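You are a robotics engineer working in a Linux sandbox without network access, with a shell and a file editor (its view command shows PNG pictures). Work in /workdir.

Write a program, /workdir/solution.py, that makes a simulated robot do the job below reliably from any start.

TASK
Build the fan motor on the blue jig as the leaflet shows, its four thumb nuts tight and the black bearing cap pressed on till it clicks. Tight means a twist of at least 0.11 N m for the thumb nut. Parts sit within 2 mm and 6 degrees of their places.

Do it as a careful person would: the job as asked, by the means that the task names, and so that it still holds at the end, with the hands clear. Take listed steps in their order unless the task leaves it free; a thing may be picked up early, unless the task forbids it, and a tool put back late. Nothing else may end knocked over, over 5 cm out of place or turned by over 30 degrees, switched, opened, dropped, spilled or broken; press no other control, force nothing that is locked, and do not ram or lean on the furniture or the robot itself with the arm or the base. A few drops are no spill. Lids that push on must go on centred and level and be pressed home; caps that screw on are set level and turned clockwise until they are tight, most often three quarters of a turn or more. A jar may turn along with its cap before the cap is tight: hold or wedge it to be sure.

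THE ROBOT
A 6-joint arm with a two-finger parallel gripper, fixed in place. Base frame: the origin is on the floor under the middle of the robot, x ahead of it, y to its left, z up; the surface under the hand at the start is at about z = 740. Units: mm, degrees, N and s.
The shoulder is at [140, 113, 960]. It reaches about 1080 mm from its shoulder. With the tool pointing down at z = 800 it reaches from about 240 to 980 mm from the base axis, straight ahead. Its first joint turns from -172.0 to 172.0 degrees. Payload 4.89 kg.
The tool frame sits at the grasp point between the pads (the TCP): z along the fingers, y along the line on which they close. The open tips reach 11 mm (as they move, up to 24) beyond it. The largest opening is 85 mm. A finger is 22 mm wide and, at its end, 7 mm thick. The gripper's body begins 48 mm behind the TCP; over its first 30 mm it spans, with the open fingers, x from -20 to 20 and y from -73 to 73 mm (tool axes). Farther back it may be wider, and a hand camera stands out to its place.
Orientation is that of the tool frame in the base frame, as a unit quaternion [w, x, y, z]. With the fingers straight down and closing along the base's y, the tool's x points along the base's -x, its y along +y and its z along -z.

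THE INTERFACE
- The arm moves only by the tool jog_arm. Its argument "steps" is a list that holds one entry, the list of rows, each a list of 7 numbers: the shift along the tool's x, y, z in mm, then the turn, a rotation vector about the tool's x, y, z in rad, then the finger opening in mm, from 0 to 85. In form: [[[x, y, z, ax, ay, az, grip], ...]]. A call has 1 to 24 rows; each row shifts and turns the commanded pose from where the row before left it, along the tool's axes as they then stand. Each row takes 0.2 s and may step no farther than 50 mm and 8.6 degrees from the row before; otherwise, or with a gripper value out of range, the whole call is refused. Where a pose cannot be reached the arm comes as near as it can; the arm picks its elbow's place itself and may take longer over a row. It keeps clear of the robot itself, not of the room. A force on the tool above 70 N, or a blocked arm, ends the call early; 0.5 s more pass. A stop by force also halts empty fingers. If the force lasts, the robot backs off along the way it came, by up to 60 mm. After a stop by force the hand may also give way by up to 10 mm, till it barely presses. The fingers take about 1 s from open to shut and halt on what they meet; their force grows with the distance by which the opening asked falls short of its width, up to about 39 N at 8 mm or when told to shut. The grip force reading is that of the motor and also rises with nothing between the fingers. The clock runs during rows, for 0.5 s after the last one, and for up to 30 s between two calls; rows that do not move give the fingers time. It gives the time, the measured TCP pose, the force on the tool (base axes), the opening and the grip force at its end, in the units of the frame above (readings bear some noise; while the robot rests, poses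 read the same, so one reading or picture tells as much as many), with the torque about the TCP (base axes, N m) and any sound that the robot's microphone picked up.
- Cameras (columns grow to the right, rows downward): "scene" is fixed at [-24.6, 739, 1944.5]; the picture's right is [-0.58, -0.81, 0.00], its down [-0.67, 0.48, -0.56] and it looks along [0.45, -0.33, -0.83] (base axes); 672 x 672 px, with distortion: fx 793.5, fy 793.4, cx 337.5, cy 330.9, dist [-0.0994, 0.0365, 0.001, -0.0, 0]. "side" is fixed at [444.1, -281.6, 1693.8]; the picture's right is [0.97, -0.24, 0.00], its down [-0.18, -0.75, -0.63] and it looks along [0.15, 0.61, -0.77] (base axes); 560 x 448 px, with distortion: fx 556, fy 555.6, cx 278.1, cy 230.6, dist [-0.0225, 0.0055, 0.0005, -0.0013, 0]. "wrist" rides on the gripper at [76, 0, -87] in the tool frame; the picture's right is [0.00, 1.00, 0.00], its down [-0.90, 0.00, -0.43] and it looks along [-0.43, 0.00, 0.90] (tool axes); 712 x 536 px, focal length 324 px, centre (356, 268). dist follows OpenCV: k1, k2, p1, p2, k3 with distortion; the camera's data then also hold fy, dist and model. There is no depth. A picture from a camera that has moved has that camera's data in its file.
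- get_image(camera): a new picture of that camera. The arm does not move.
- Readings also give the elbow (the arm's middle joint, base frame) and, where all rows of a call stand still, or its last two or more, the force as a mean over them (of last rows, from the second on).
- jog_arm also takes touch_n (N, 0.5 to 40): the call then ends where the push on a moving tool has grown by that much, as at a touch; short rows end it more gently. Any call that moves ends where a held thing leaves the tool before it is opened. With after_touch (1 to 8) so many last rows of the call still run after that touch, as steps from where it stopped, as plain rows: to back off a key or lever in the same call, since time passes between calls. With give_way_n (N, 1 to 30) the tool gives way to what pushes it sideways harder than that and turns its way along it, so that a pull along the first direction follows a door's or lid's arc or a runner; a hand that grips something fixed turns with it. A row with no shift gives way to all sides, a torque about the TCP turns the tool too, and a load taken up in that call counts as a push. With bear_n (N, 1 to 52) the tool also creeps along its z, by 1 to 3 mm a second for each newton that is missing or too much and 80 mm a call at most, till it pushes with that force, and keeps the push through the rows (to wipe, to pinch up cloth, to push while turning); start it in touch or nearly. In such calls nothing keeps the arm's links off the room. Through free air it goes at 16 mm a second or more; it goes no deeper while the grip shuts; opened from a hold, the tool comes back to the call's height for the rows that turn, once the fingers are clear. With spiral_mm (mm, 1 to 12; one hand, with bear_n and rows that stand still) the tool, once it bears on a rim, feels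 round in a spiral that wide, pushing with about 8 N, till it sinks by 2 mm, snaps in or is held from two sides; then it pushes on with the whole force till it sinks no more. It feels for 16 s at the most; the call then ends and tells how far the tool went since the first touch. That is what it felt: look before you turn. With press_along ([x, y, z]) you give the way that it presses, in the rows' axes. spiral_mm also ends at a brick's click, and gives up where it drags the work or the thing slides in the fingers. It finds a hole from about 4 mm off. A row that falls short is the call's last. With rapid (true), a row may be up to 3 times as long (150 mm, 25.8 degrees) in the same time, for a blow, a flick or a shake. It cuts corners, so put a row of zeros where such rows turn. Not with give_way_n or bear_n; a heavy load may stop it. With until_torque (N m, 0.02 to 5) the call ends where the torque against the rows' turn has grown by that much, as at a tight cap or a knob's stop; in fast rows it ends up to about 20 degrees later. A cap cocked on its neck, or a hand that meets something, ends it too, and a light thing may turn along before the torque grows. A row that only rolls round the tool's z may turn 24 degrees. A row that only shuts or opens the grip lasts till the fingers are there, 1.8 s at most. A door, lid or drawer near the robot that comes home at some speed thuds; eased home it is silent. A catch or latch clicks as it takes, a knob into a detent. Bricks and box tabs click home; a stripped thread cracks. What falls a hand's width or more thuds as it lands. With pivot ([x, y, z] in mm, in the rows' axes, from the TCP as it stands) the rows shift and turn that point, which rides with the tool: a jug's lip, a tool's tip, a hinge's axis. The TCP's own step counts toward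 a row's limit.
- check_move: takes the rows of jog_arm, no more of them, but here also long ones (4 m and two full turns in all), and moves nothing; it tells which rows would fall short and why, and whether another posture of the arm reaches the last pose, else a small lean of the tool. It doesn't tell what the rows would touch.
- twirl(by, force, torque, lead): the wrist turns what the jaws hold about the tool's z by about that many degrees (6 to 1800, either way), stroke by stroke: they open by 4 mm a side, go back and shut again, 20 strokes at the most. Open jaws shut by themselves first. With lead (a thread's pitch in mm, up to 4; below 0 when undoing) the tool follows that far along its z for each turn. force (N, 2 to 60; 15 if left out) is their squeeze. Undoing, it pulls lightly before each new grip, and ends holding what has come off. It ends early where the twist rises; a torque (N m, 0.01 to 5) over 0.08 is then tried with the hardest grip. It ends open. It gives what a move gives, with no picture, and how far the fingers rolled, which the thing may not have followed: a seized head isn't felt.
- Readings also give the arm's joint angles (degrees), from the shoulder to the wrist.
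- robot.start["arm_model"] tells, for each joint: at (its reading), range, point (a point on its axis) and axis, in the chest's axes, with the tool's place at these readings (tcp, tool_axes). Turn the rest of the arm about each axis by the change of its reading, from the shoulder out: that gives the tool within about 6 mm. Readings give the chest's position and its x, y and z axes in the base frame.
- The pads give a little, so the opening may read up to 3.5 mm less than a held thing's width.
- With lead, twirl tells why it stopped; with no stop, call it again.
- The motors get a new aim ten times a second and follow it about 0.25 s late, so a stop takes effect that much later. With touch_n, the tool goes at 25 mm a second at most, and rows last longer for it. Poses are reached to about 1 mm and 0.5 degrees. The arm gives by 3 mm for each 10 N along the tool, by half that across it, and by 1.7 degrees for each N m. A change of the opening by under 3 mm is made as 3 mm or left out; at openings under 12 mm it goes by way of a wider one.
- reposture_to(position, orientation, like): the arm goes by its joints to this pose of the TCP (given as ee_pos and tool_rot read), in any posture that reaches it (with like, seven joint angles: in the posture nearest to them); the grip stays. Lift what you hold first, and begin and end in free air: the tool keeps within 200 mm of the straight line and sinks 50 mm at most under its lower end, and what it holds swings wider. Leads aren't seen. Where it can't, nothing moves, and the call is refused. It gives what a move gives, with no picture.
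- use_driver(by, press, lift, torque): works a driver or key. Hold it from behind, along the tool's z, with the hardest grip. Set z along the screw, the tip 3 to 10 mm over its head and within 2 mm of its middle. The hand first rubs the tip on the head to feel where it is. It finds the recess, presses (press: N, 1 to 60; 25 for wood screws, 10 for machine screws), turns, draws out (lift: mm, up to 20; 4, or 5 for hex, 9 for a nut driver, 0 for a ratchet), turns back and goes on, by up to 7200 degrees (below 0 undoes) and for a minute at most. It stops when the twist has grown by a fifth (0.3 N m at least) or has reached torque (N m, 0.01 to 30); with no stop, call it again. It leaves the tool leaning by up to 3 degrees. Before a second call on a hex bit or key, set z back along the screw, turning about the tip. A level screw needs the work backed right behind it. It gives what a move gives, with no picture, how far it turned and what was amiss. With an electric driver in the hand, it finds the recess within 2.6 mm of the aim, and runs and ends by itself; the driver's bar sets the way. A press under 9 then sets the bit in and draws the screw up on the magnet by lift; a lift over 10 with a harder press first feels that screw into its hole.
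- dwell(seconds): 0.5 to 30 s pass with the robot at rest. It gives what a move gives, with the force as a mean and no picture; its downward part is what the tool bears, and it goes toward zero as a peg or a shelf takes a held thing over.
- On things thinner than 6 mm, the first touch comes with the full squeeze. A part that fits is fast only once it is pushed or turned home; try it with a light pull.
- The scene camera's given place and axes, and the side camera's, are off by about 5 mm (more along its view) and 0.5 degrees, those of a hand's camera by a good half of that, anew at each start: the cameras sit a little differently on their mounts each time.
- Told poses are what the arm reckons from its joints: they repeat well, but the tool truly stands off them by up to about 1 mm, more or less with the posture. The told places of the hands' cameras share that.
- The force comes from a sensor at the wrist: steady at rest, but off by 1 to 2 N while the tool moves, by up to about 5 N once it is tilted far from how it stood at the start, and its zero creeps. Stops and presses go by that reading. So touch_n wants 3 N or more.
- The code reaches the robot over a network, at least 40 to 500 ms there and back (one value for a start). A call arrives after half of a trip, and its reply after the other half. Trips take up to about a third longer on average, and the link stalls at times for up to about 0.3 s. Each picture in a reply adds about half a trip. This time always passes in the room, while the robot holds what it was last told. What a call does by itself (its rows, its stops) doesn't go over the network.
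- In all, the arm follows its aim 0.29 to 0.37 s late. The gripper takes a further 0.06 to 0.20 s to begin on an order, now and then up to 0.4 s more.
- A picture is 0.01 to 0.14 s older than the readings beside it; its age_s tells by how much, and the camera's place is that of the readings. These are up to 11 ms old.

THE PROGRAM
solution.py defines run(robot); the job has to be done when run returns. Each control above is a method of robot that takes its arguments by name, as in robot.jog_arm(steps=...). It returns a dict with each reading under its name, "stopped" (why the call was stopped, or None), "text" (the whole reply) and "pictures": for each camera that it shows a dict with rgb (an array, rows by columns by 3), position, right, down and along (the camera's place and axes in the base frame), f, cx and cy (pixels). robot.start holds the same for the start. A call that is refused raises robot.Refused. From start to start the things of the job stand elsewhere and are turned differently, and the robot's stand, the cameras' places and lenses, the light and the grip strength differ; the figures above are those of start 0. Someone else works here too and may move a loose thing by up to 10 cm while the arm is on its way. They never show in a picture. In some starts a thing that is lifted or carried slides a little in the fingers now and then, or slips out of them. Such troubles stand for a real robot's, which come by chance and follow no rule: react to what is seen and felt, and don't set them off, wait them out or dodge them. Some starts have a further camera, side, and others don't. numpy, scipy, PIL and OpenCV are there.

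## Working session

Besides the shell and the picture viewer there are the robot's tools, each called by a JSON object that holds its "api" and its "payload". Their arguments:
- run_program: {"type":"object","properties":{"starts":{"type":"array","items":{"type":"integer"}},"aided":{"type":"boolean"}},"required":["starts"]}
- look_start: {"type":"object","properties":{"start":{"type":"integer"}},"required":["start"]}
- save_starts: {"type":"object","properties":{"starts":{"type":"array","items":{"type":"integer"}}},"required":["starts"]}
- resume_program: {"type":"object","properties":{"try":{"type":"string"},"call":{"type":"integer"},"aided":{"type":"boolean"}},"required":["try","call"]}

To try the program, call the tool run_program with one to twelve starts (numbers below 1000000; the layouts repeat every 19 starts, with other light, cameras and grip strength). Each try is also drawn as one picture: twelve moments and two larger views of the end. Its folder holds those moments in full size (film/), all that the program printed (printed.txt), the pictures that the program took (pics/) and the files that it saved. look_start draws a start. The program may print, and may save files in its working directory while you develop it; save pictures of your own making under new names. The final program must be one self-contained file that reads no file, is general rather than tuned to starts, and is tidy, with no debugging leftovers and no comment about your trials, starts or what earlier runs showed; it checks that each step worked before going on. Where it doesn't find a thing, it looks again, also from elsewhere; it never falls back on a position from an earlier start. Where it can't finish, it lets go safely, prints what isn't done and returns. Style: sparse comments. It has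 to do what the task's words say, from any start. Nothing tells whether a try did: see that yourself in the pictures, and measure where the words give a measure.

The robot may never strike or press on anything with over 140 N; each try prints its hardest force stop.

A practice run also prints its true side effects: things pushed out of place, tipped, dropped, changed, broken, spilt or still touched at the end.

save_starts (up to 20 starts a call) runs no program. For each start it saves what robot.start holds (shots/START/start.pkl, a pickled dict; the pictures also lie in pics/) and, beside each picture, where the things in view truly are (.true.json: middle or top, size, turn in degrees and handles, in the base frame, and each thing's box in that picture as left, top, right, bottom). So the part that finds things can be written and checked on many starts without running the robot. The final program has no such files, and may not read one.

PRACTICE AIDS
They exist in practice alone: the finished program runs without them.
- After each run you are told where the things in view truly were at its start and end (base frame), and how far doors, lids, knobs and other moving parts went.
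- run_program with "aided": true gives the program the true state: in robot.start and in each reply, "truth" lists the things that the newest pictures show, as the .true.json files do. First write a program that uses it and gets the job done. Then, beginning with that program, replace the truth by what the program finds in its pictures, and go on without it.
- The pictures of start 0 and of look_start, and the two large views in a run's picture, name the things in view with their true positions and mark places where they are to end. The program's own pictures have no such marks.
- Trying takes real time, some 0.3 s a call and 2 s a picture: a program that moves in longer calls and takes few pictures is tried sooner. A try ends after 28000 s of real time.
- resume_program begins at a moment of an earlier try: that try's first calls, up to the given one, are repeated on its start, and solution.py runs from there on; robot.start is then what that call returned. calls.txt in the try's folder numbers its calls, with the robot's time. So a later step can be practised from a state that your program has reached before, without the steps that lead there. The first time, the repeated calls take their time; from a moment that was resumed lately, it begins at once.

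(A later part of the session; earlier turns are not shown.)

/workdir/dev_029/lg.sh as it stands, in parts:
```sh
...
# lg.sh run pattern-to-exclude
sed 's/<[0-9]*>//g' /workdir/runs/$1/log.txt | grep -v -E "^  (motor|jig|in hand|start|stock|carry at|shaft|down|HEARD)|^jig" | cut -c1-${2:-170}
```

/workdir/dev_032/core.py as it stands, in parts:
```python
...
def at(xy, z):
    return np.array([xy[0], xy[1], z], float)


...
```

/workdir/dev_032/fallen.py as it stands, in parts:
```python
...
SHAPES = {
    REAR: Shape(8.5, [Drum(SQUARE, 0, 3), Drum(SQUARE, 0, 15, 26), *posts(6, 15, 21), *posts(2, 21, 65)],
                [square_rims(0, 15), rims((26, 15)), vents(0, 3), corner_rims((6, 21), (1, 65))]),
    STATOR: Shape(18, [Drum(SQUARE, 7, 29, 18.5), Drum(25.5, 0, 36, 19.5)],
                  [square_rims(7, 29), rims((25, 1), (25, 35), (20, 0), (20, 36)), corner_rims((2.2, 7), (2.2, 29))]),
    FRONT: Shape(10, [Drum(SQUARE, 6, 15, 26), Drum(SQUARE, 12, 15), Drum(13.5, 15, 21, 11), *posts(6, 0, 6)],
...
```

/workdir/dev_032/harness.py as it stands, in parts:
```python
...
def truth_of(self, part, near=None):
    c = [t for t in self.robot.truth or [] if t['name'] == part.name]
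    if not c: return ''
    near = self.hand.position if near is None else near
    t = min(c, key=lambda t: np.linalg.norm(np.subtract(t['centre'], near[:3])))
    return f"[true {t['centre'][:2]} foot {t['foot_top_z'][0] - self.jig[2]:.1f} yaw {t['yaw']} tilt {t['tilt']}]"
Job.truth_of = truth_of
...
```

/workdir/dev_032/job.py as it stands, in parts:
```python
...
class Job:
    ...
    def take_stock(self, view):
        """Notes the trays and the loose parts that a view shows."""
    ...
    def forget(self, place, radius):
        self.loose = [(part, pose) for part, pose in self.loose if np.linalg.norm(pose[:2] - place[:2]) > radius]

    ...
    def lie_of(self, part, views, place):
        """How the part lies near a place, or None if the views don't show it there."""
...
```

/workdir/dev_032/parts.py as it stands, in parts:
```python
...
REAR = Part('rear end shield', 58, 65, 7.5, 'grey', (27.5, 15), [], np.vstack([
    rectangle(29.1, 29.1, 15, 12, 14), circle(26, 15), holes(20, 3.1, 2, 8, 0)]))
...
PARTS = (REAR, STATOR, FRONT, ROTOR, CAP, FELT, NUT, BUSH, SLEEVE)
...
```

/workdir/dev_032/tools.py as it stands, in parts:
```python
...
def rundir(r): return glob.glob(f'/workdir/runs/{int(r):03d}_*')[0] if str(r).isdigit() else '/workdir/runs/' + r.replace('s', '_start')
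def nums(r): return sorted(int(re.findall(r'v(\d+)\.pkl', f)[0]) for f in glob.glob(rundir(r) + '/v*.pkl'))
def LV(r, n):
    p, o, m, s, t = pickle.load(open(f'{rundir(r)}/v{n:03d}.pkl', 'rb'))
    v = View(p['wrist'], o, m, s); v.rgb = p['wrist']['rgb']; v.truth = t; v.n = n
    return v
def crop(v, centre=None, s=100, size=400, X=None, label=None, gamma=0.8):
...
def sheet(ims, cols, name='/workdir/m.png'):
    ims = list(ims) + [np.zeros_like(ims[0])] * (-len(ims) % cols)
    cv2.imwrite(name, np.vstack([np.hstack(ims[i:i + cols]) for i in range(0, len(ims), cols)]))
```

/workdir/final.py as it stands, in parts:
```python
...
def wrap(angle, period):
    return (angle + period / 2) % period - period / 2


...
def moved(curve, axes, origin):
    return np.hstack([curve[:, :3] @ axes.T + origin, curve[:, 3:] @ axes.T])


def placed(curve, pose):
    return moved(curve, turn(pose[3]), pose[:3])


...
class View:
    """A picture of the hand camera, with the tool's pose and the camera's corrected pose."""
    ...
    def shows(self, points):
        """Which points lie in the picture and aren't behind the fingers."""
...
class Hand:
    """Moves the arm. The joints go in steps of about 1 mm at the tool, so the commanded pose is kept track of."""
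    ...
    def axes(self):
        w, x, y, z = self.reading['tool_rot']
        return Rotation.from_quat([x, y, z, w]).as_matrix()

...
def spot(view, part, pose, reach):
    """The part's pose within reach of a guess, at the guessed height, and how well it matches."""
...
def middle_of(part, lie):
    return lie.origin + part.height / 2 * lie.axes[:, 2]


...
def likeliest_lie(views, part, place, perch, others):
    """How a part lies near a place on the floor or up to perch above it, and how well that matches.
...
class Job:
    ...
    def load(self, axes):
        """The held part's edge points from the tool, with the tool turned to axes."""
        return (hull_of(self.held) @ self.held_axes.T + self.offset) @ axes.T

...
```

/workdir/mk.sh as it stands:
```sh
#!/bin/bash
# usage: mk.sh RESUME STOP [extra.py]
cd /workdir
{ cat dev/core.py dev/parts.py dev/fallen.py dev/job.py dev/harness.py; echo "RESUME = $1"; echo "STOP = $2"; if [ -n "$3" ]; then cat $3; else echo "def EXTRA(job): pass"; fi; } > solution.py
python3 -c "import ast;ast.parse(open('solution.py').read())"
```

{"api": "resume_program", "payload": {"try": "032_start207", "call": 60, "aided": true}}

```text
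start 207: the program ran to its end; ended at 93 s after 2 calls; force stops 0; side effects: mo rear is still touched; picture: runs/034_start207/film.png
truly, at the start (base frame, mm): motor jig middle [620.0, 215.0, 752.0], turned -90.0 degrees; rear end shield middle [520.0, 431.0, 776.0], turned -95.0 degrees; wound stator middle [627.0, 422.0, 762.0], turned -95.0 degrees; rotor middle [656.0, -30.0, 798.0], turned -90.0 degrees; spacer sleeve middle [656.0, 32.0, 749.0], turned -90.0 degrees; front end shield middle [636.0, 517.0, 754.0], turned -95.0 degrees; felt oil ring middle [509.0, 553.0, 750.0], turned -95.0 degrees; bronze bush middle [590.0, 32.0, 753.0], turned -90.0 degrees; felt oil ring middle [548.0, 501.0, 750.0], turned -95.0 degrees; bronze bush middle [590.0, -30.0, 753.0], turned -90.0 degrees; bearing cap middle [656.0, -92.0, 754.0], turned -90.0 degrees; thumb nut middle [524.0, 32.0, 751.0], turned -90.0 degrees; thumb nut middle [524.0, -30.0, 751.0], turned -90.0 degrees; thumb nut middle [524.0, -92.0, 751.0], turned -90.0 degrees; thumb nut middle [590.0, -92.0, 751.0], turned -90.0 degrees; motor casting tray middle [578.0, 474.0, 746.0], turned -95.0 degrees
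truly, at the end (base frame, mm): motor jig middle [620.0, 215.0, 752.0], turned -90.0 degrees; rear end shield middle [618.0, 214.0, 900.0], turned -90.0 degrees; wound stator middle [627.0, 422.0, 762.0], turned -95.0 degrees; rotor middle [656.0, -30.0, 798.0], turned -90.0 degrees; spacer sleeve middle [656.0, 32.0, 749.0], turned -90.0 degrees; front end shield middle [636.0, 517.0, 754.0], turned -95.0 degrees; felt oil ring middle [509.0, 553.0, 750.0], turned -95.0 degrees; bronze bush middle [590.0, 32.0, 753.0], turned -90.0 degrees; felt oil ring middle [619.0, 214.0, 876.0], turned -98.0 degrees; bronze bush middle [590.0, -30.0, 753.0], turned -90.0 degrees; bearing cap middle [656.0, -92.0, 754.0], turned -90.0 degrees; thumb nut middle [524.0, 32.0, 751.0], turned -90.0 degrees; thumb nut middle [524.0, -30.0, 751.0], turned -90.0 degrees; thumb nut middle [524.0, -92.0, 751.0], turned -90.0 degrees; thumb nut middle [590.0, -92.0, 751.0], turned -90.0 degrees; rotor tray middle [590.0, -30.0, 751.0], turned -90.0 degrees
t: 93.1
ee_pos: [618.8, 214.3, 903.3]
tool_rot: [-0.001, -0.005, 1.0, 0.003]
force: [0.1, 0.1, -1.8]
wrist_torque: [0.01, 0.01, -0.01]
gripper_width: 34.3
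grasp_force: 0.0
joint angles: [7.9, 21.1, 0.0, 101.5, 122.5, 89.7, 7.3]
elbow: [209.8, 28.1, 1357.0]
joints allow a turn about the tool's z of: [160.0, -180.0]
chest position: [-0.1, 0.0, 959.9]
chest axes: [[1.0, 0.0, 0.0], [0.0, 1.0, 0.0], [0.0, 0.0, 1.0]]
rear end shield [618.0, 214.0, 900.0] -90.0 2
felt oil ring [509.0, 553.0, 750.0] -95.0 0
felt oil ring [619.0, 214.0, 876.0] -98.0 2
rear end shield [618.0, 214.0, 900.0] -90.0 2
felt oil ring [509.0, 553.0, 750.0] -95.0 0
felt oil ring [619.0, 214.0, 876.0] -98.0 2
```

```bash
cd /workdir && python3 - <<'E'
import cv2, numpy as np, glob
a=[sorted(glob.glob(f'runs/{r}_start207/pics/*_wrist.png'))[-1] for r in ('033','034')]
b=[sorted(glob.glob(f'runs/{r}_start207/pics/*_side.png'))[-1] for r in ('033','034')]
print(a,b)
top=np.hstack([cv2.resize(cv2.imread(f)[200:536,188:524],(672,672),interpolation=cv2.INTER_CUBIC) for f in a])
top=(255*(top/255.)**0.7).astype(np.uint8)
bot=np.hstack([cv2.resize(cv2.imread(f),(672,538)) for f in b])
cv2.imwrite('m.png',np.vstack([top,bot]))
E
```

```text
['runs/033_start207/pics/073_wrist.png', 'runs/034_start207/pics/076_wrist.png'] ['runs/033_start207/pics/074_side.png', 'runs/034_start207/pics/077_side.png']
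```

View /workdir/m.png

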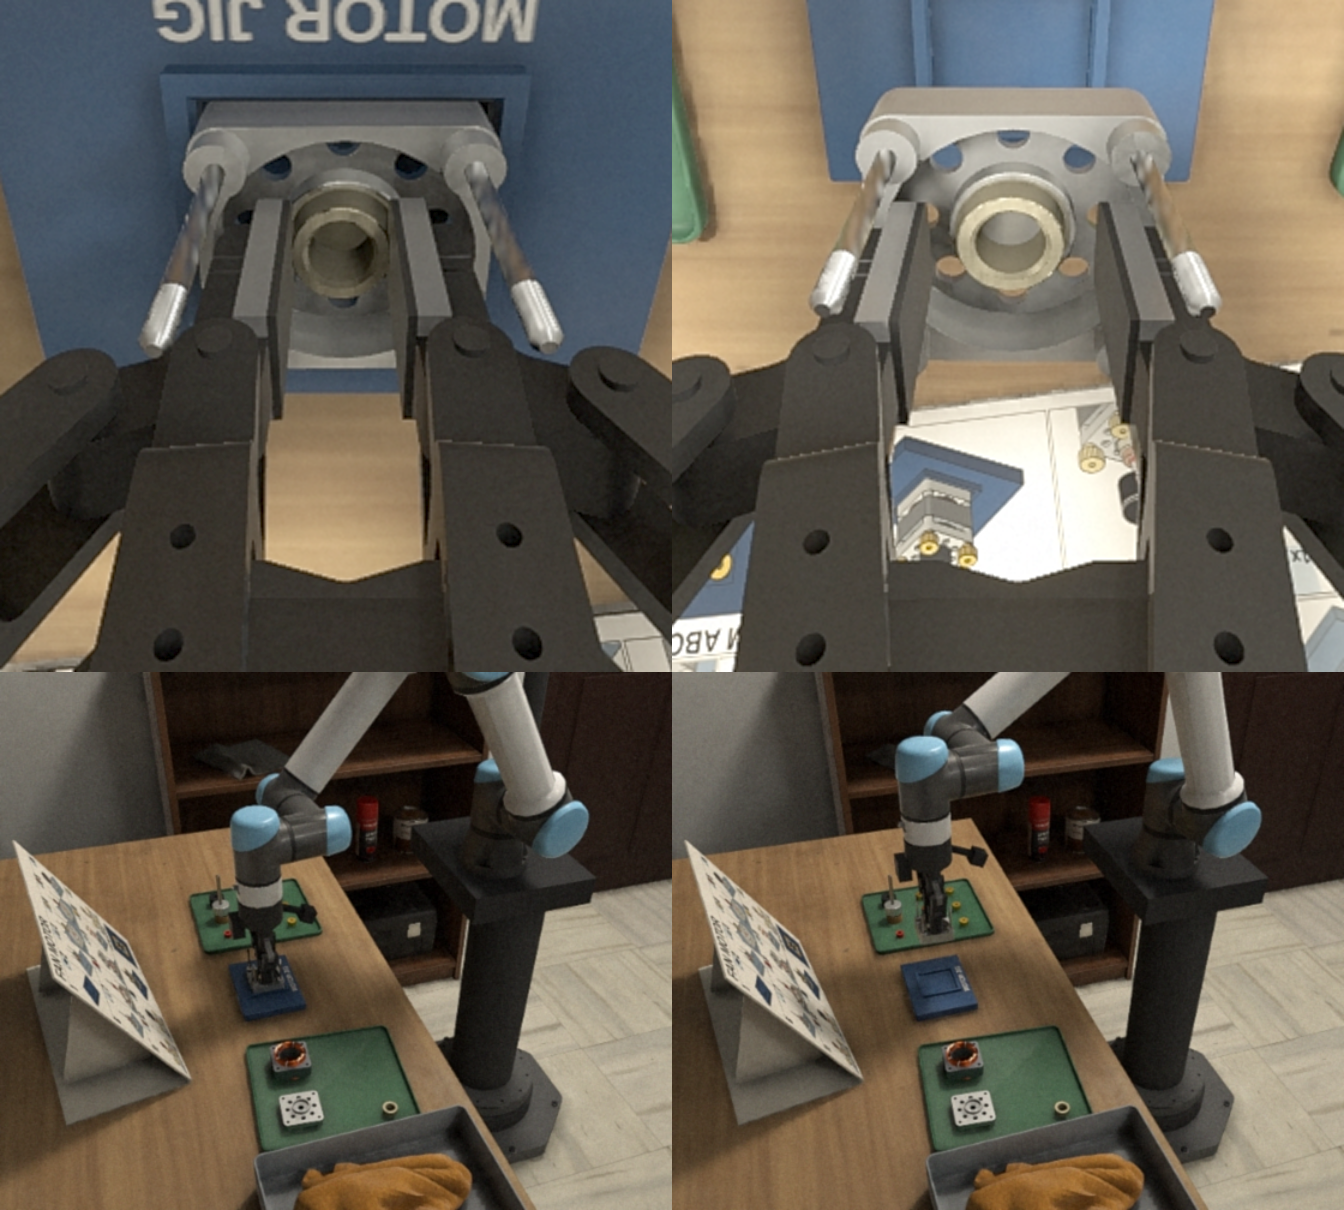

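```bash
cd /workdir && cat > solution.py <<'E'
def run(robot):
    print(robot.start['text'][:500].replace('\n', ' | '))
    r = robot.get_image(camera='wrist')
    print(r['text'][:400].replace('\n', ' | '), list(r))
    r = robot.dwell(seconds=0.5)
    print(r['gripper_width'])
E
grep -h -A1 "0.0, 0.0, 0.0, 0.0, 0.0, 0.0, 19.0\]\]\]" runs/030_start*/calls.log | grep -o "gripper_width: [0-9.]*" | sort | uniq -c | tr '\n' ' '
```

```text
      1 gripper_width: 18.8       2 gripper_width: 18.9       1 gripper_width: 19.1       2 gripper_width: 19.2       1 gripper_width: 19.4       1 gripper_width: 19.5       2 gripper_width: 19.6       1 gripper_width: 19.7       2 gripper_width: 19.8       4 gripper_width: 19.9       4 gripper_width: 20.0       1 gripper_width: 20.2       1 gripper_width: 21.3 
```

{"api": "resume_program", "payload": {"try": "032_start207", "call": 50}}

```text
start 207: the program ran to its end; ended at 82 s after 2 calls; force stops 0; side effects: mo felt1 is still touched; picture: runs/035_start207/film.png
truly, at the start (base frame, mm): motor jig middle [620.0, 215.0, 752.0], turned -90.0 degrees; rear end shield middle [520.0, 431.0, 776.0], turned -95.0 degrees; wound stator middle [627.0, 422.0, 762.0], turned -95.0 degrees; rotor middle [656.0, -30.0, 798.0], turned -90.0 degrees; spacer sleeve middle [656.0, 32.0, 749.0], turned -90.0 degrees; front end shield middle [636.0, 517.0, 754.0], turned -95.0 degrees; felt oil ring middle [509.0, 553.0, 750.0], turned -95.0 degrees; bronze bush middle [590.0, 32.0, 753.0], turned -90.0 degrees; felt oil ring middle [548.0, 501.0, 750.0], turned -95.0 degrees; bronze bush middle [590.0, -30.0, 753.0], turned -90.0 degrees; bearing cap middle [656.0, -92.0, 754.0], turned -90.0 degrees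; thumb nut middle [524.0, 32.0, 751.0], turned -90.0 degrees; thumb nut middle [524.0, -30.0, 751.0], turned -90.0 degrees; thumb nut middle [524.0, -92.0, 751.0], turned -90.0 degrees; thumb nut middle [590.0, -92.0, 751.0], turned -90.0 degrees; motor casting tray middle [578.0, 474.0, 746.0], turned -95.0 degrees
truly, at the end (base frame, mm): motor jig middle [620.0, 215.0, 752.0], turned -90.0 degrees; rear end shield middle [620.0, 215.0, 790.0], turned -89.0 degrees; wound stator middle [627.0, 422.0, 762.0], turned -95.0 degrees; rotor middle [656.0, -30.0, 798.0], turned -90.0 degrees; spacer sleeve middle [656.0, 32.0, 749.0], turned -90.0 degrees; front end shield middle [636.0, 517.0, 754.0], turned -95.0 degrees; felt oil ring middle [509.0, 553.0, 750.0], turned -95.0 degrees; bronze bush middle [590.0, 32.0, 753.0], turned -90.0 degrees; felt oil ring middle [548.0, 502.0, 750.0], turned -98.0 degrees; bronze bush middle [590.0, -30.0, 753.0], turned -90.0 degrees; bearing cap middle [656.0, -92.0, 754.0], turned -90.0 degrees; thumb nut middle [524.0, 32.0, 751.0], turned -90.0 degrees; thumb nut middle [524.0, -30.0, 751.0], turned -90.0 degrees; thumb nut middle [524.0, -92.0, 751.0], turned -90.0 degrees; thumb nut middle [590.0, -92.0, 751.0], turned -90.0 degrees; motor casting tray middle [578.0, 474.0, 746.0], turned -95.0 degrees
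t: 80.5 | ee_pos: [547.0, 501.7, 775.3] | tool_rot: [-0.001, -0.001, 1.0, 0.001] | force: [0.1, 0.6, -0.2] | mean force: [0.19, 0.21, 0.01] | wrist_torque: [-0.07, 0.0, 0.02] | gripper_width: 28.9 | grasp_force: 0.0 | joint angles: [34.8, 42.7, 0.0, 87.8, 130.5, 89.8, 34.7] | elbow: [292.8, 170.1, 1272.0] | joints allow a turn about the tool's z of: [140.0, -210.0] | chest position: [-0.1, 0.0, 959.9] | chest axes: [[1.0, 0.0, 0.0], [0.0, 1.0, 0.0], [0.0, 0.0, 1.0]]
taken ['stopped', 'text', 'taken', 'pictures']
19.9
```

```bash
cd /workdir && ./mk.sh None 1 && cut -c1-60 runs/032_start209/calls.txt | sed -n 20,75p | awk '{printf "%s:%s%s ", $1,$2,substr($4,1,1)}'; grep -n "set_grip" dev/*.py | grep -E "core|job"
```

```text
20:42.1g 21:45.4j 22:45.7g 23:51.1j 24:54.6j 25:54.9g 26:57.3j 27:57.6g 28:60.2j 29:60.5g 30:62.6j 31:64.4j 32:66.1j 33:66.4g 34:70.3j 35:70.6g 36:82.5j 37:82.8g 38:85.5j 39:85.8g 40:90.2j 41:90.5g 42:100.7j 43:101.0g 44:103.8j 45:104.1g 46:108.4j 47:108.7g 48:118.9j 49:122.1j 50:124.5j 51:124.8g 52:129.5j 53:129.8g 54:131.4j 55:132.7j 56:134.2j 57:136.1j 58:139.5j 59:139.8g 60:142.5j 61:142.8g 62:147.2j 63:147.4g 64:158.2j 65:161.4j 66:163.8j 67:164.1g 68:168.9j 69:169.2g 70:170.7j 71:172.0j 72:174.0j 73:175.9j 74:179.3j 75:179.6g dev/core.py:451:    def set_grip(self, opening):
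dev/job.py:220:        hand.set_grip(FELT_GRIP if part is FELT else 0)
dev/job.py:227:            hand.set_grip(opening)
dev/job.py:330:            hand.set_grip(max(self.gripped, self.held.width) + 6)
dev/job.py:405:            hand.set_grip(grasp.width - 3 if part is FELT else 0)
dev/job.py:410:            hand.set_grip(grasp.opening)
dev/job.py:533:            hand.set_grip(25)
dev/job.py:552:                hand.set_grip(25)
```

{"api": "run_program", "payload": {"starts": [209], "aided": true}}

```text
start 209: the program ran to its end; ended at 78 s after 45 calls; force stops 0; side effects: none; picture: runs/036_start209/film.png
truly, at the start (base frame, mm): motor jig middle [670.0, 365.0, 752.0], turned -90.0 degrees; rear end shield middle [568.0, 571.0, 776.0], turned -95.0 degrees; wound stator middle [676.0, 561.0, 762.0], turned -95.0 degrees; rotor middle [706.0, 120.0, 798.0], turned -90.0 degrees; spacer sleeve middle [706.0, 182.0, 749.0], turned -90.0 degrees; front end shield middle [685.0, 656.0, 754.0], turned -95.0 degrees; felt oil ring middle [558.0, 693.0, 750.0], turned -95.0 degrees; bronze bush middle [640.0, 182.0, 753.0], turned -90.0 degrees; felt oil ring middle [597.0, 641.0, 750.0], turned -95.0 degrees; bronze bush middle [640.0, 120.0, 753.0], turned -90.0 degrees; bearing cap middle [706.0, 58.0, 754.0], turned -90.0 degrees; thumb nut middle [574.0, 182.0, 751.0], turned -90.0 degrees; thumb nut middle [574.0, 120.0, 751.0], turned -90.0 degrees; thumb nut middle [574.0, 58.0, 751.0], turned -90.0 degrees; thumb nut middle [640.0, 58.0, 751.0], turned -90.0 degrees; rotor tray middle [640.0, 120.0, 751.0], turned -90.0 degrees
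truly, at the end (base frame, mm): motor jig middle [670.0, 365.0, 752.0], turned -90.0 degrees; rear end shield middle [670.0, 365.0, 790.0], turned -90.0 degrees; wound stator middle [676.0, 561.0, 762.0], turned -95.0 degrees; rotor middle [706.0, 120.0, 798.0], turned -90.0 degrees; spacer sleeve middle [706.0, 182.0, 749.0], turned -90.0 degrees; front end shield middle [685.0, 656.0, 754.0], turned -95.0 degrees; felt oil ring middle [558.0, 693.0, 750.0], turned -95.0 degrees; bronze bush middle [640.0, 182.0, 753.0], turned -90.0 degrees; felt oil ring middle [597.0, 641.0, 750.0], turned -95.0 degrees; bronze bush middle [640.0, 120.0, 753.0], turned -90.0 degrees; bearing cap middle [706.0, 58.0, 754.0], turned -90.0 degrees; thumb nut middle [574.0, 182.0, 751.0], turned -90.0 degrees; thumb nut middle [574.0, 120.0, 751.0], turned -90.0 degrees; thumb nut middle [574.0, 58.0, 751.0], turned -90.0 degrees; thumb nut middle [640.0, 58.0, 751.0], turned -90.0 degrees; motor leaflet middle [948.0, 393.0, 873.0], turned -78.0 degrees
OK 1
```

```bash
cd /workdir && python3 - <<'E'
import cv2, numpy as np, glob
fs=sorted(glob.glob('runs/032_start209/pics/*_wrist.png'))
print(len(fs))
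sel=fs[12:24]
ims=[]
for f in sel:
    im=cv2.resize(cv2.imread(f),(474,357)); cv2.putText(im,f.split('/')[-1][:3],(4,16),0,0.6,(0,255,255),2); ims.append(im)
ims+= [np.zeros_like(ims[0])]*(-len(ims)%3)
cv2.imwrite('m.png',np.vstack([np.hstack(ims[i:i+3]) for i in range(0,len(ims),3)]))
E
grep "^--- step" runs/036_start209/log.txt; sed 's/<[0-9]*>//g' runs/036_start209/log.txt | cut -c1-160 | head -30
```

```text
148
--- step 1 call 43 t 74.4
jig [671.28 364.53 757.53   0.01] mount [1.68 1.   3.4 ] [0.08 0.03 0.19] share 0.88 shift [ 0.84 -0.6  -0.07]
  stock [('nut', 574, 120), ('nut', 575, 182), ('slee', 707, 182), ('bush', 640, 182), ('nut', 574, 58), ('bush', 641, 120), ('nut', 640, 58), ('roto', 707, 120
  stock [('shie', 685, 657), ('stat', 676, 561), ('shie', 569, 571), ('ring', 597, 641), ('ring', 558, 693)]
--- step 0 call 18 t 36.6
  jig [-0.23  0.33  0.   -0.17] 0.92 [np.float64(0.92), np.float64(0.92)]
  motor [0. 0. 0. 0.] 0.92
  stock [('shie', 686, 657), ('shie', 569, 571), ('stat', 676, 561), ('ring', 598, 641), ('ring', 558, 693)]
rear end shield above [569.09 571.25 743.9   -5.46] 0.97 [true [568.0, 571.0] foot -13.6 yaw -95.0 tilt 0]
  down [-5.46 -0.    0.  ] 72 [ 0.41 -0.02  0.   -0.  ] 0.56 
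  gripped 58.0 30.4 [-1.06  0.08 27.24] 0.52
  carry at 35.0
  in hand -0.25 0.41 58.0 [true [615.0, 477.0] foot 17.4 yaw -96.0 tilt 1]
  in hand -0.25 0.55 58.0 [true [669.0, 365.0] foot 19.4 yaw -90.0 tilt 0]
  jig stands [ 1.04 -0.1   0.    0.29] 0.64
  start [0.13 0.41 0.07]
  lowered [ 1.03 -0.29  0.27] [ 1.  -0.1  1.7]
  in hand -0.25 0.59 58.0 [true [670.0, 365.0] foot 0.4 yaw -90.0 tilt 0]
  seated [ 0.  -0.5  0.5] 0.89 3 [true [670.0, 365.0] foot 0.4 yaw -90.0 tilt 0]
--- step 1 call 43 t 74.4
```

View /workdir/m.png

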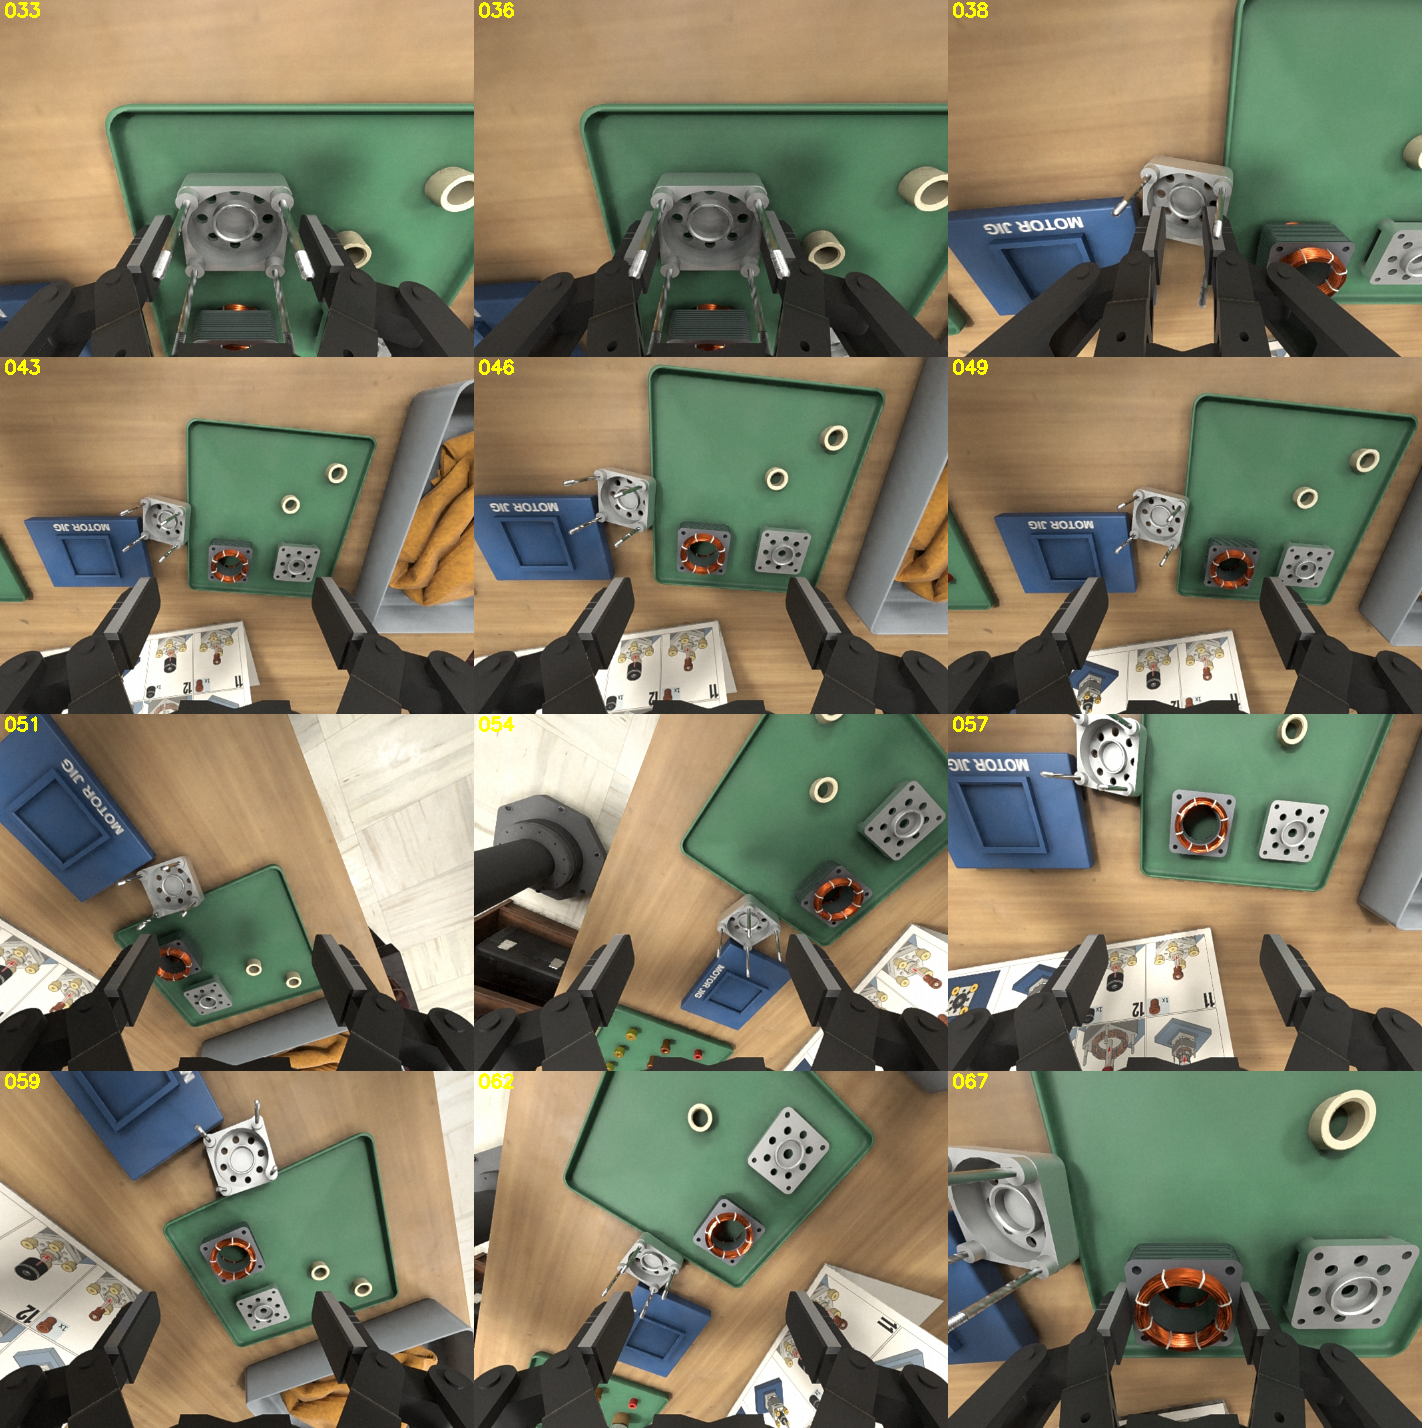

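```bash
cd /workdir && cat runs/032_start209/pics/049_wrist.json | head -c 600; echo; cat >> dev/tools.py <<'E'
import json
def PV(run, n, mount, shift, opening=85):
    d = json.load(open(f'{rundir(run)}/pics/{n:03d}_wrist.json')); d['rgb'] = cv2.imread(f'{rundir(run)}/pics/{n:03d}_wrist.png')[:, :, ::-1].copy()
    v = View(d, opening, mount, shift); v.rgb = d['rgb']; v.n = n
    return v
E
cat > dev/y1.py <<'E'
exec(open('/workdir/dev/tools.py').read())
v0 = LV('036s209', nums('036s209')[-1]); p,o,m,s,t = pickle.load(open(f'runs/036_start209/v{v0.n:03d}.pkl','rb'))
V = lambda n: PV('032s209', n, m, s)
ims=[]
for ns, place in (((46,), (618,471)), ((49,51,54),(618,471)), ((46,), (676,561)), ((57,59,62),(676,561))):
    vs=[V(n) for n in ns]
    for perch in (25.7,):
        lie, sc = likeliest_lie(vs, REAR, at(place, 740 if place[0]<650 else 744), perch if place[0]<650 else 8, np.zeros((0,4)))
        print(ns, sc, middle_of(REAR, lie), lie.axes[:,2])
    X = moved(np.vstack(SHAPES[REAR].edges), lie.axes, lie.origin)
    ims += [crop(v, middle_of(REAR, lie), 100, 330, X[::2]) for v in vs]
sheet(ims, 4)
E
python3 dev/y1.py
```

```text
{"position": [533.4, 505.8, 988.6], "right": [0.0026, 1.0, 0.0015], "down": [0.9014, -0.0029, 0.4328], "along": [0.4328, 0.0002, -0.9014], "f": 323.6, "cx": 356.0, "cy": 268.0, "age_s": 0.03}
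(46,) 0.773322002264503 [618.27 472.59 777.09] [-0.02 -0.18  0.98]
(49, 51, 54) 0.7523136609684825 [617.81 472.68 778.78] [-0.02 -0.21  0.98]
(46,) 0.45082168526366156 [663.34 544.6  788.52] [ 0.12  0.96 -0.27]
(57, 59, 62) 0.4186922715538787 [676.3  561.25 788.78] [0.01 0.01 1.  ]
```

View /workdir/m.png

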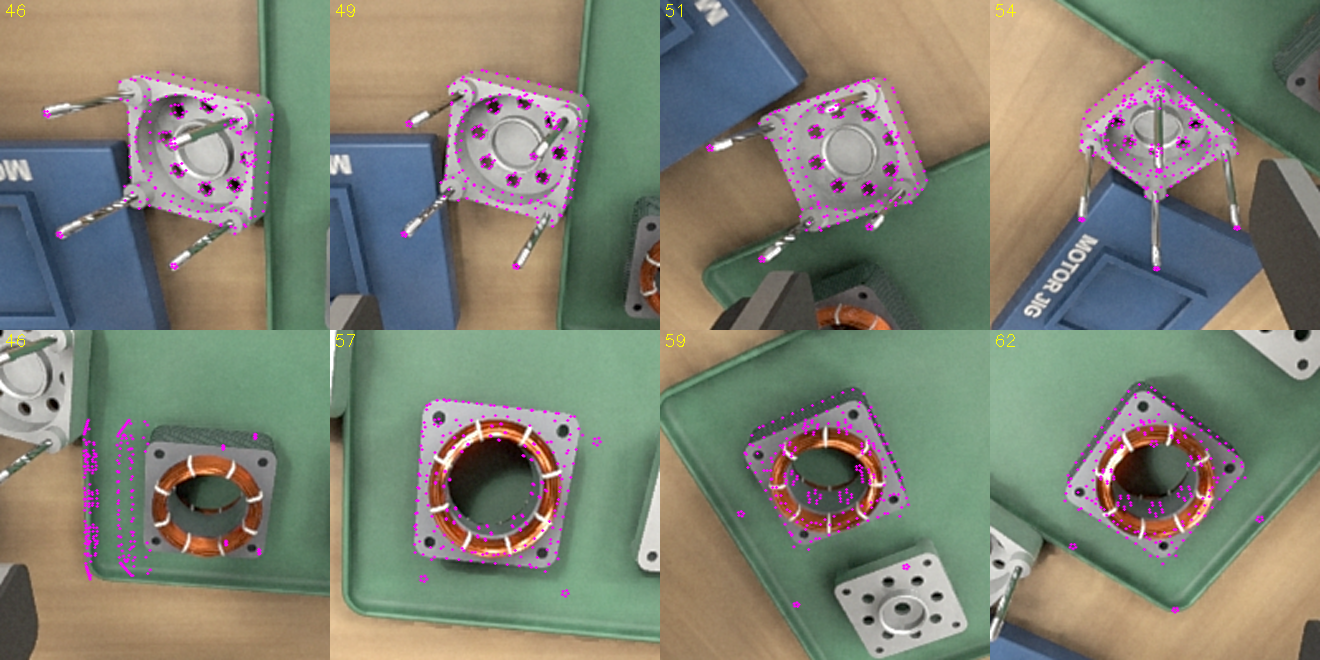

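```bash
cd /workdir && cat > dev/y2.py <<'E'
exec(open('/workdir/dev/tools.py').read()); exec(open('/workdir/dev/job.py').read())
def log(*a): print(*[round(float(x), 2) if isinstance(x, (float, np.floating)) else x for x in a])
class Unpick(pickle.Unpickler):
    def persistent_load(self, n): return [p for p in PARTS if p.name == n][0]
def state(run, i):
    n, js, hs = Unpick(open(f'{rundir(run)}/state{i}.pkl', 'rb')).load()
    job = Job.__new__(Job); job.__dict__.update(js); job.hand = Hand.__new__(Hand); job.hand.__dict__.update(hs)
    Job.truth_of = lambda *a: ''
    return job
if __name__ == '__main__':
    job = state('036s209', 0)
    V = lambda n: PV('032s209', n, job.hand.mount, job.hand.shift)
    job.forget(np.array([568, 571.]), 10)
    job.take_stock(V(43))
    print([(p.name, q[:3]) for p, q in job.loose if q[1] > 300])
    l = job.lie_of(REAR, [V(46)], np.array([618, 471.]))
    l = job.lie_of(REAR, [V(49), V(51), V(54)], np.array([618, 471.]))
E
python3 dev/y2.py
```

```text
  stock [('shie', 685, 657), ('stat', 676, 561), ('ring', 597, 641), ('ring', 558, 693), ('shie', 620, 478)]
[('front end shield', array([685.25, 656.61, 743.9 ])), ('wound stator', array([675.89, 561.13, 743.9 ])), ('felt oil ring', array([597.34, 640.95, 743.9 ])), ('felt oil ring', array([558.06, 692.85, 743.9 ])), ('rear end shield', array([620.26, 478.47, 743.9 ]))]
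  lies 1 0.35 [593.57 500.49 802.34] [-0.2  -0.96  0.22] 
  lies 3 0.24 [612.34 472.15 798.88] [ 0.13 -0.27  0.95] 
```

```bash
cd /workdir && python3 - <<'E'
import glob,re,collections
import numpy as np
ab=collections.defaultdict(list); li=collections.defaultdict(list)
names=['rear','felt','bush','stator','rotor','sleeve','front']+['nut']*4+['felt','bush','cap','x']
for f in sorted(glob.glob('runs/0[23]*/log.txt')):
    t=re.sub(r'<\d+>','',open(f).read())
    for n,s,tilt in re.findall(r'^(.*) above \[.*?\] ([-\d.]+) .*tilt (\d+)',t,flags=re.M):
        ab[n,int(tilt)>4].append(float(s))
    for i,seg in re.findall(r'--- step (\d+) call(.*?)(?=--- step|\Z)',t,flags=re.S):
        for n,s,p,tr in re.findall(r'lies (\d) ([-\d.]+) \[([^\]]*)\].*?true \[([^\]]*)\]',seg):
            p=np.array(p.split(),float); tr=np.array(tr.split(','),float)
            li[names[int(i)],n,bool(np.linalg.norm(p[:2]-tr)<5)].append(float(s))
for k in sorted(ab): print(k,len(ab[k]),sorted(ab[k])[:6],np.median(ab[k]))
for k in sorted(li):
    if k[1]=='3': print(k,len(li[k]),sorted(li[k])[:6] if k[2] else sorted(li[k])[-4:])
E
```

```text
('bearing cap', False) 46 [0.67, 0.68, 0.69, 0.7, 0.7, 0.71] 0.75
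('bronze bush', False) 107 [0.78, 0.78, 0.78, 0.79, 0.79, 0.8] 0.86
('bronze bush', True) 10 [0.43, 0.45, 0.45, 0.45, 0.45, 0.46] 0.455
('felt oil ring', False) 118 [0.07, 0.18, 0.19, 0.25, 0.93, 0.93] 0.99
('felt oil ring', True) 2 [0.99, 1.0] 0.995
('front end shield', False) 76 [0.96, 0.98, 0.98, 0.98, 0.98, 0.99] 1.0
('rear end shield', False) 87 [0.88, 0.89, 0.89, 0.9, 0.91, 0.92] 0.96
('rotor', False) 60 [0.34, 0.87, 0.91, 0.91, 0.91, 0.93] 0.98
('spacer sleeve', False) 79 [0.87, 0.87, 0.88, 0.88, 0.88, 0.88] 0.95
('spacer sleeve', True) 16 [0.01, 0.42, 0.45, 0.45, 0.48, 0.48] 0.5
('thumb nut', False) 206 [0.91, 0.91, 0.92, 0.93, 0.93, 0.93] 0.97
('thumb nut', True) 2 [0.38, 0.5] 0.44
('wound stator', False) 69 [0.84, 0.86, 0.86, 0.87, 0.87, 0.87] 0.97
('bush', '3', False) 1 [-0.44]
('bush', '3', True) 10 [0.43, 0.43, 0.51, 0.53, 0.79, 0.83]
('cap', '3', False) 13 [0.47, 0.47, 0.47, 0.47]
('cap', '3', True) 15 [0.5, 0.56, 0.56, 0.58, 0.63, 0.67]
('felt', '3', False) 32 [0.57, 0.57, 0.58, 0.59]
('felt', '3', True) 6 [0.99, 1.0, 1.01, 1.01, 1.03, 1.06]
('nut', '3', False) 1 [0.1]
('nut', '3', True) 36 [0.51, 0.55, 0.56, 0.62, 0.74, 0.75]
('rear', '3', False) 10 [0.33, 0.33, 0.33, 0.34]
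('rear', '3', True) 17 [0.75, 0.75, 0.75, 0.76, 0.76, 0.77]
('rotor', '3', False) 1 [0.38]
('rotor', '3', True) 9 [0.68, 0.7, 0.71, 0.71, 0.73, 0.75]
('sleeve', '3', False) 7 [0.3, 0.3, 0.33, 0.35]
('sleeve', '3', True) 7 [0.6, 0.67, 0.94, 0.95, 0.95, 0.97]
```

```bash
cd /workdir && cat > dev/y3.py <<'E'
exec(open('/workdir/dev/y2.py').read().split("if __name__")[0])
import collections
def log(*a): pass
S = collections.defaultdict(list)
for d in sorted(glob.glob('runs/029_start*') + glob.glob('runs/030_start*'))[::2]:
    t = open(d + '/log.txt').read(); r = d[5:].replace('_start', 's')
    try: job = state(r, 0)
    except Exception: continue
    for n in re.findall(r'<(\d+)>  stock', t)[::2]:
        v = LV(r, int(n)); centre = at(v.eye - 60 * v.tool_axes[:, 0], job.table + 4)
        for x in v.truth:
            part = [p for p in PARTS if p.name == x['name']]
            if not part or abs(x['foot_top_z'][0] - centre[2]) > 2 or np.abs(np.subtract(x['centre'][:2], centre[:2])).max() > 170: continue
            pose = np.array([*x['centre'][:2], centre[2], wrap(x['yaw'], 90)])
            if v.shows(placed(part[0].outline, pose)[:, :3]).all():
                S[part[0].name].append(spot(v, part[0], pose, 3)[1])
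for k in S: print(k, len(S[k]), np.percentile(S[k], [0, 2, 10, 50]))
job = state('036s209', 0)
for n in (43, 46, 49):
    v = PV('032s209', n, job.hand.mount, job.hand.shift)
    print(n, spot(v, REAR, np.array([620.26, 478.47, 743.9, -10]), 5), spot(v, REAR, np.array([620.26, 478.47, 740, -10]), 5)[1])
E
python3 dev/y3.py; grep -h "lies 3\|lies.* 3 " runs/01*/log.txt | head -0; python3 - <<'E'
import glob,re,collections
import numpy as np
li=collections.defaultdict(list)
names=['rear','felt','bush','stator','rotor','sleeve','front']+['nut']*4+['felt','bush','cap','x']
for f in sorted(glob.glob('/workdir/runs/01*/log.txt')):
    t=re.sub(r'<\d+>','',open(f).read())
    for i,seg in re.findall(r'--- step (\d+) call(.*?)(?=--- step|\Z)',t,flags=re.S):
        for n,s,p,tr in re.findall(r'lies (\d) ([-\d.]+) \[([^\]]*)\].*?true \[([^\]]*)\]',seg):
            p=np.array(p.split(),float); tr=np.array(tr.split(','),float)
            li[names[int(i)],n,bool(np.linalg.norm(p[:2]-tr)<5)].append(float(s))
for k in sorted(li):
    if k[0] in ('stator','front','rear'): print(k,len(li[k]),sorted(li[k])[:6] if k[2] else sorted(li[k])[-4:])
E
```

```text
rotor 29 [0.83 0.83 0.85 0.88]
spacer sleeve 33 [0.92 0.92 0.93 0.95]
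bronze bush 80 [0.78 0.79 0.82 0.89]
bearing cap 65 [0.58 0.59 0.64 0.73]
thumb nut 117 [0.73 0.79 0.83 0.92]
rear end shield 11 [0.94 0.94 0.95 0.96]
wound stator 15 [0.86 0.87 0.89 0.92]
front end shield 21 [0.97 0.97 0.99 1.  ]
felt oil ring 35 [0.87 0.88 0.89 0.91]
43 (array([618.97, 477.89, 743.9 , -11.07]), np.float64(0.4316400190579252)) 0.4353053627095012
46 (array([619.7 , 478.09, 743.9 , -14.05]), np.float64(0.4945504457411882)) 0.4282331640432017
49 (array([619.83, 477.8 , 743.9 , -14.75]), np.float64(0.6117586271779796)) 0.565674015751424
```

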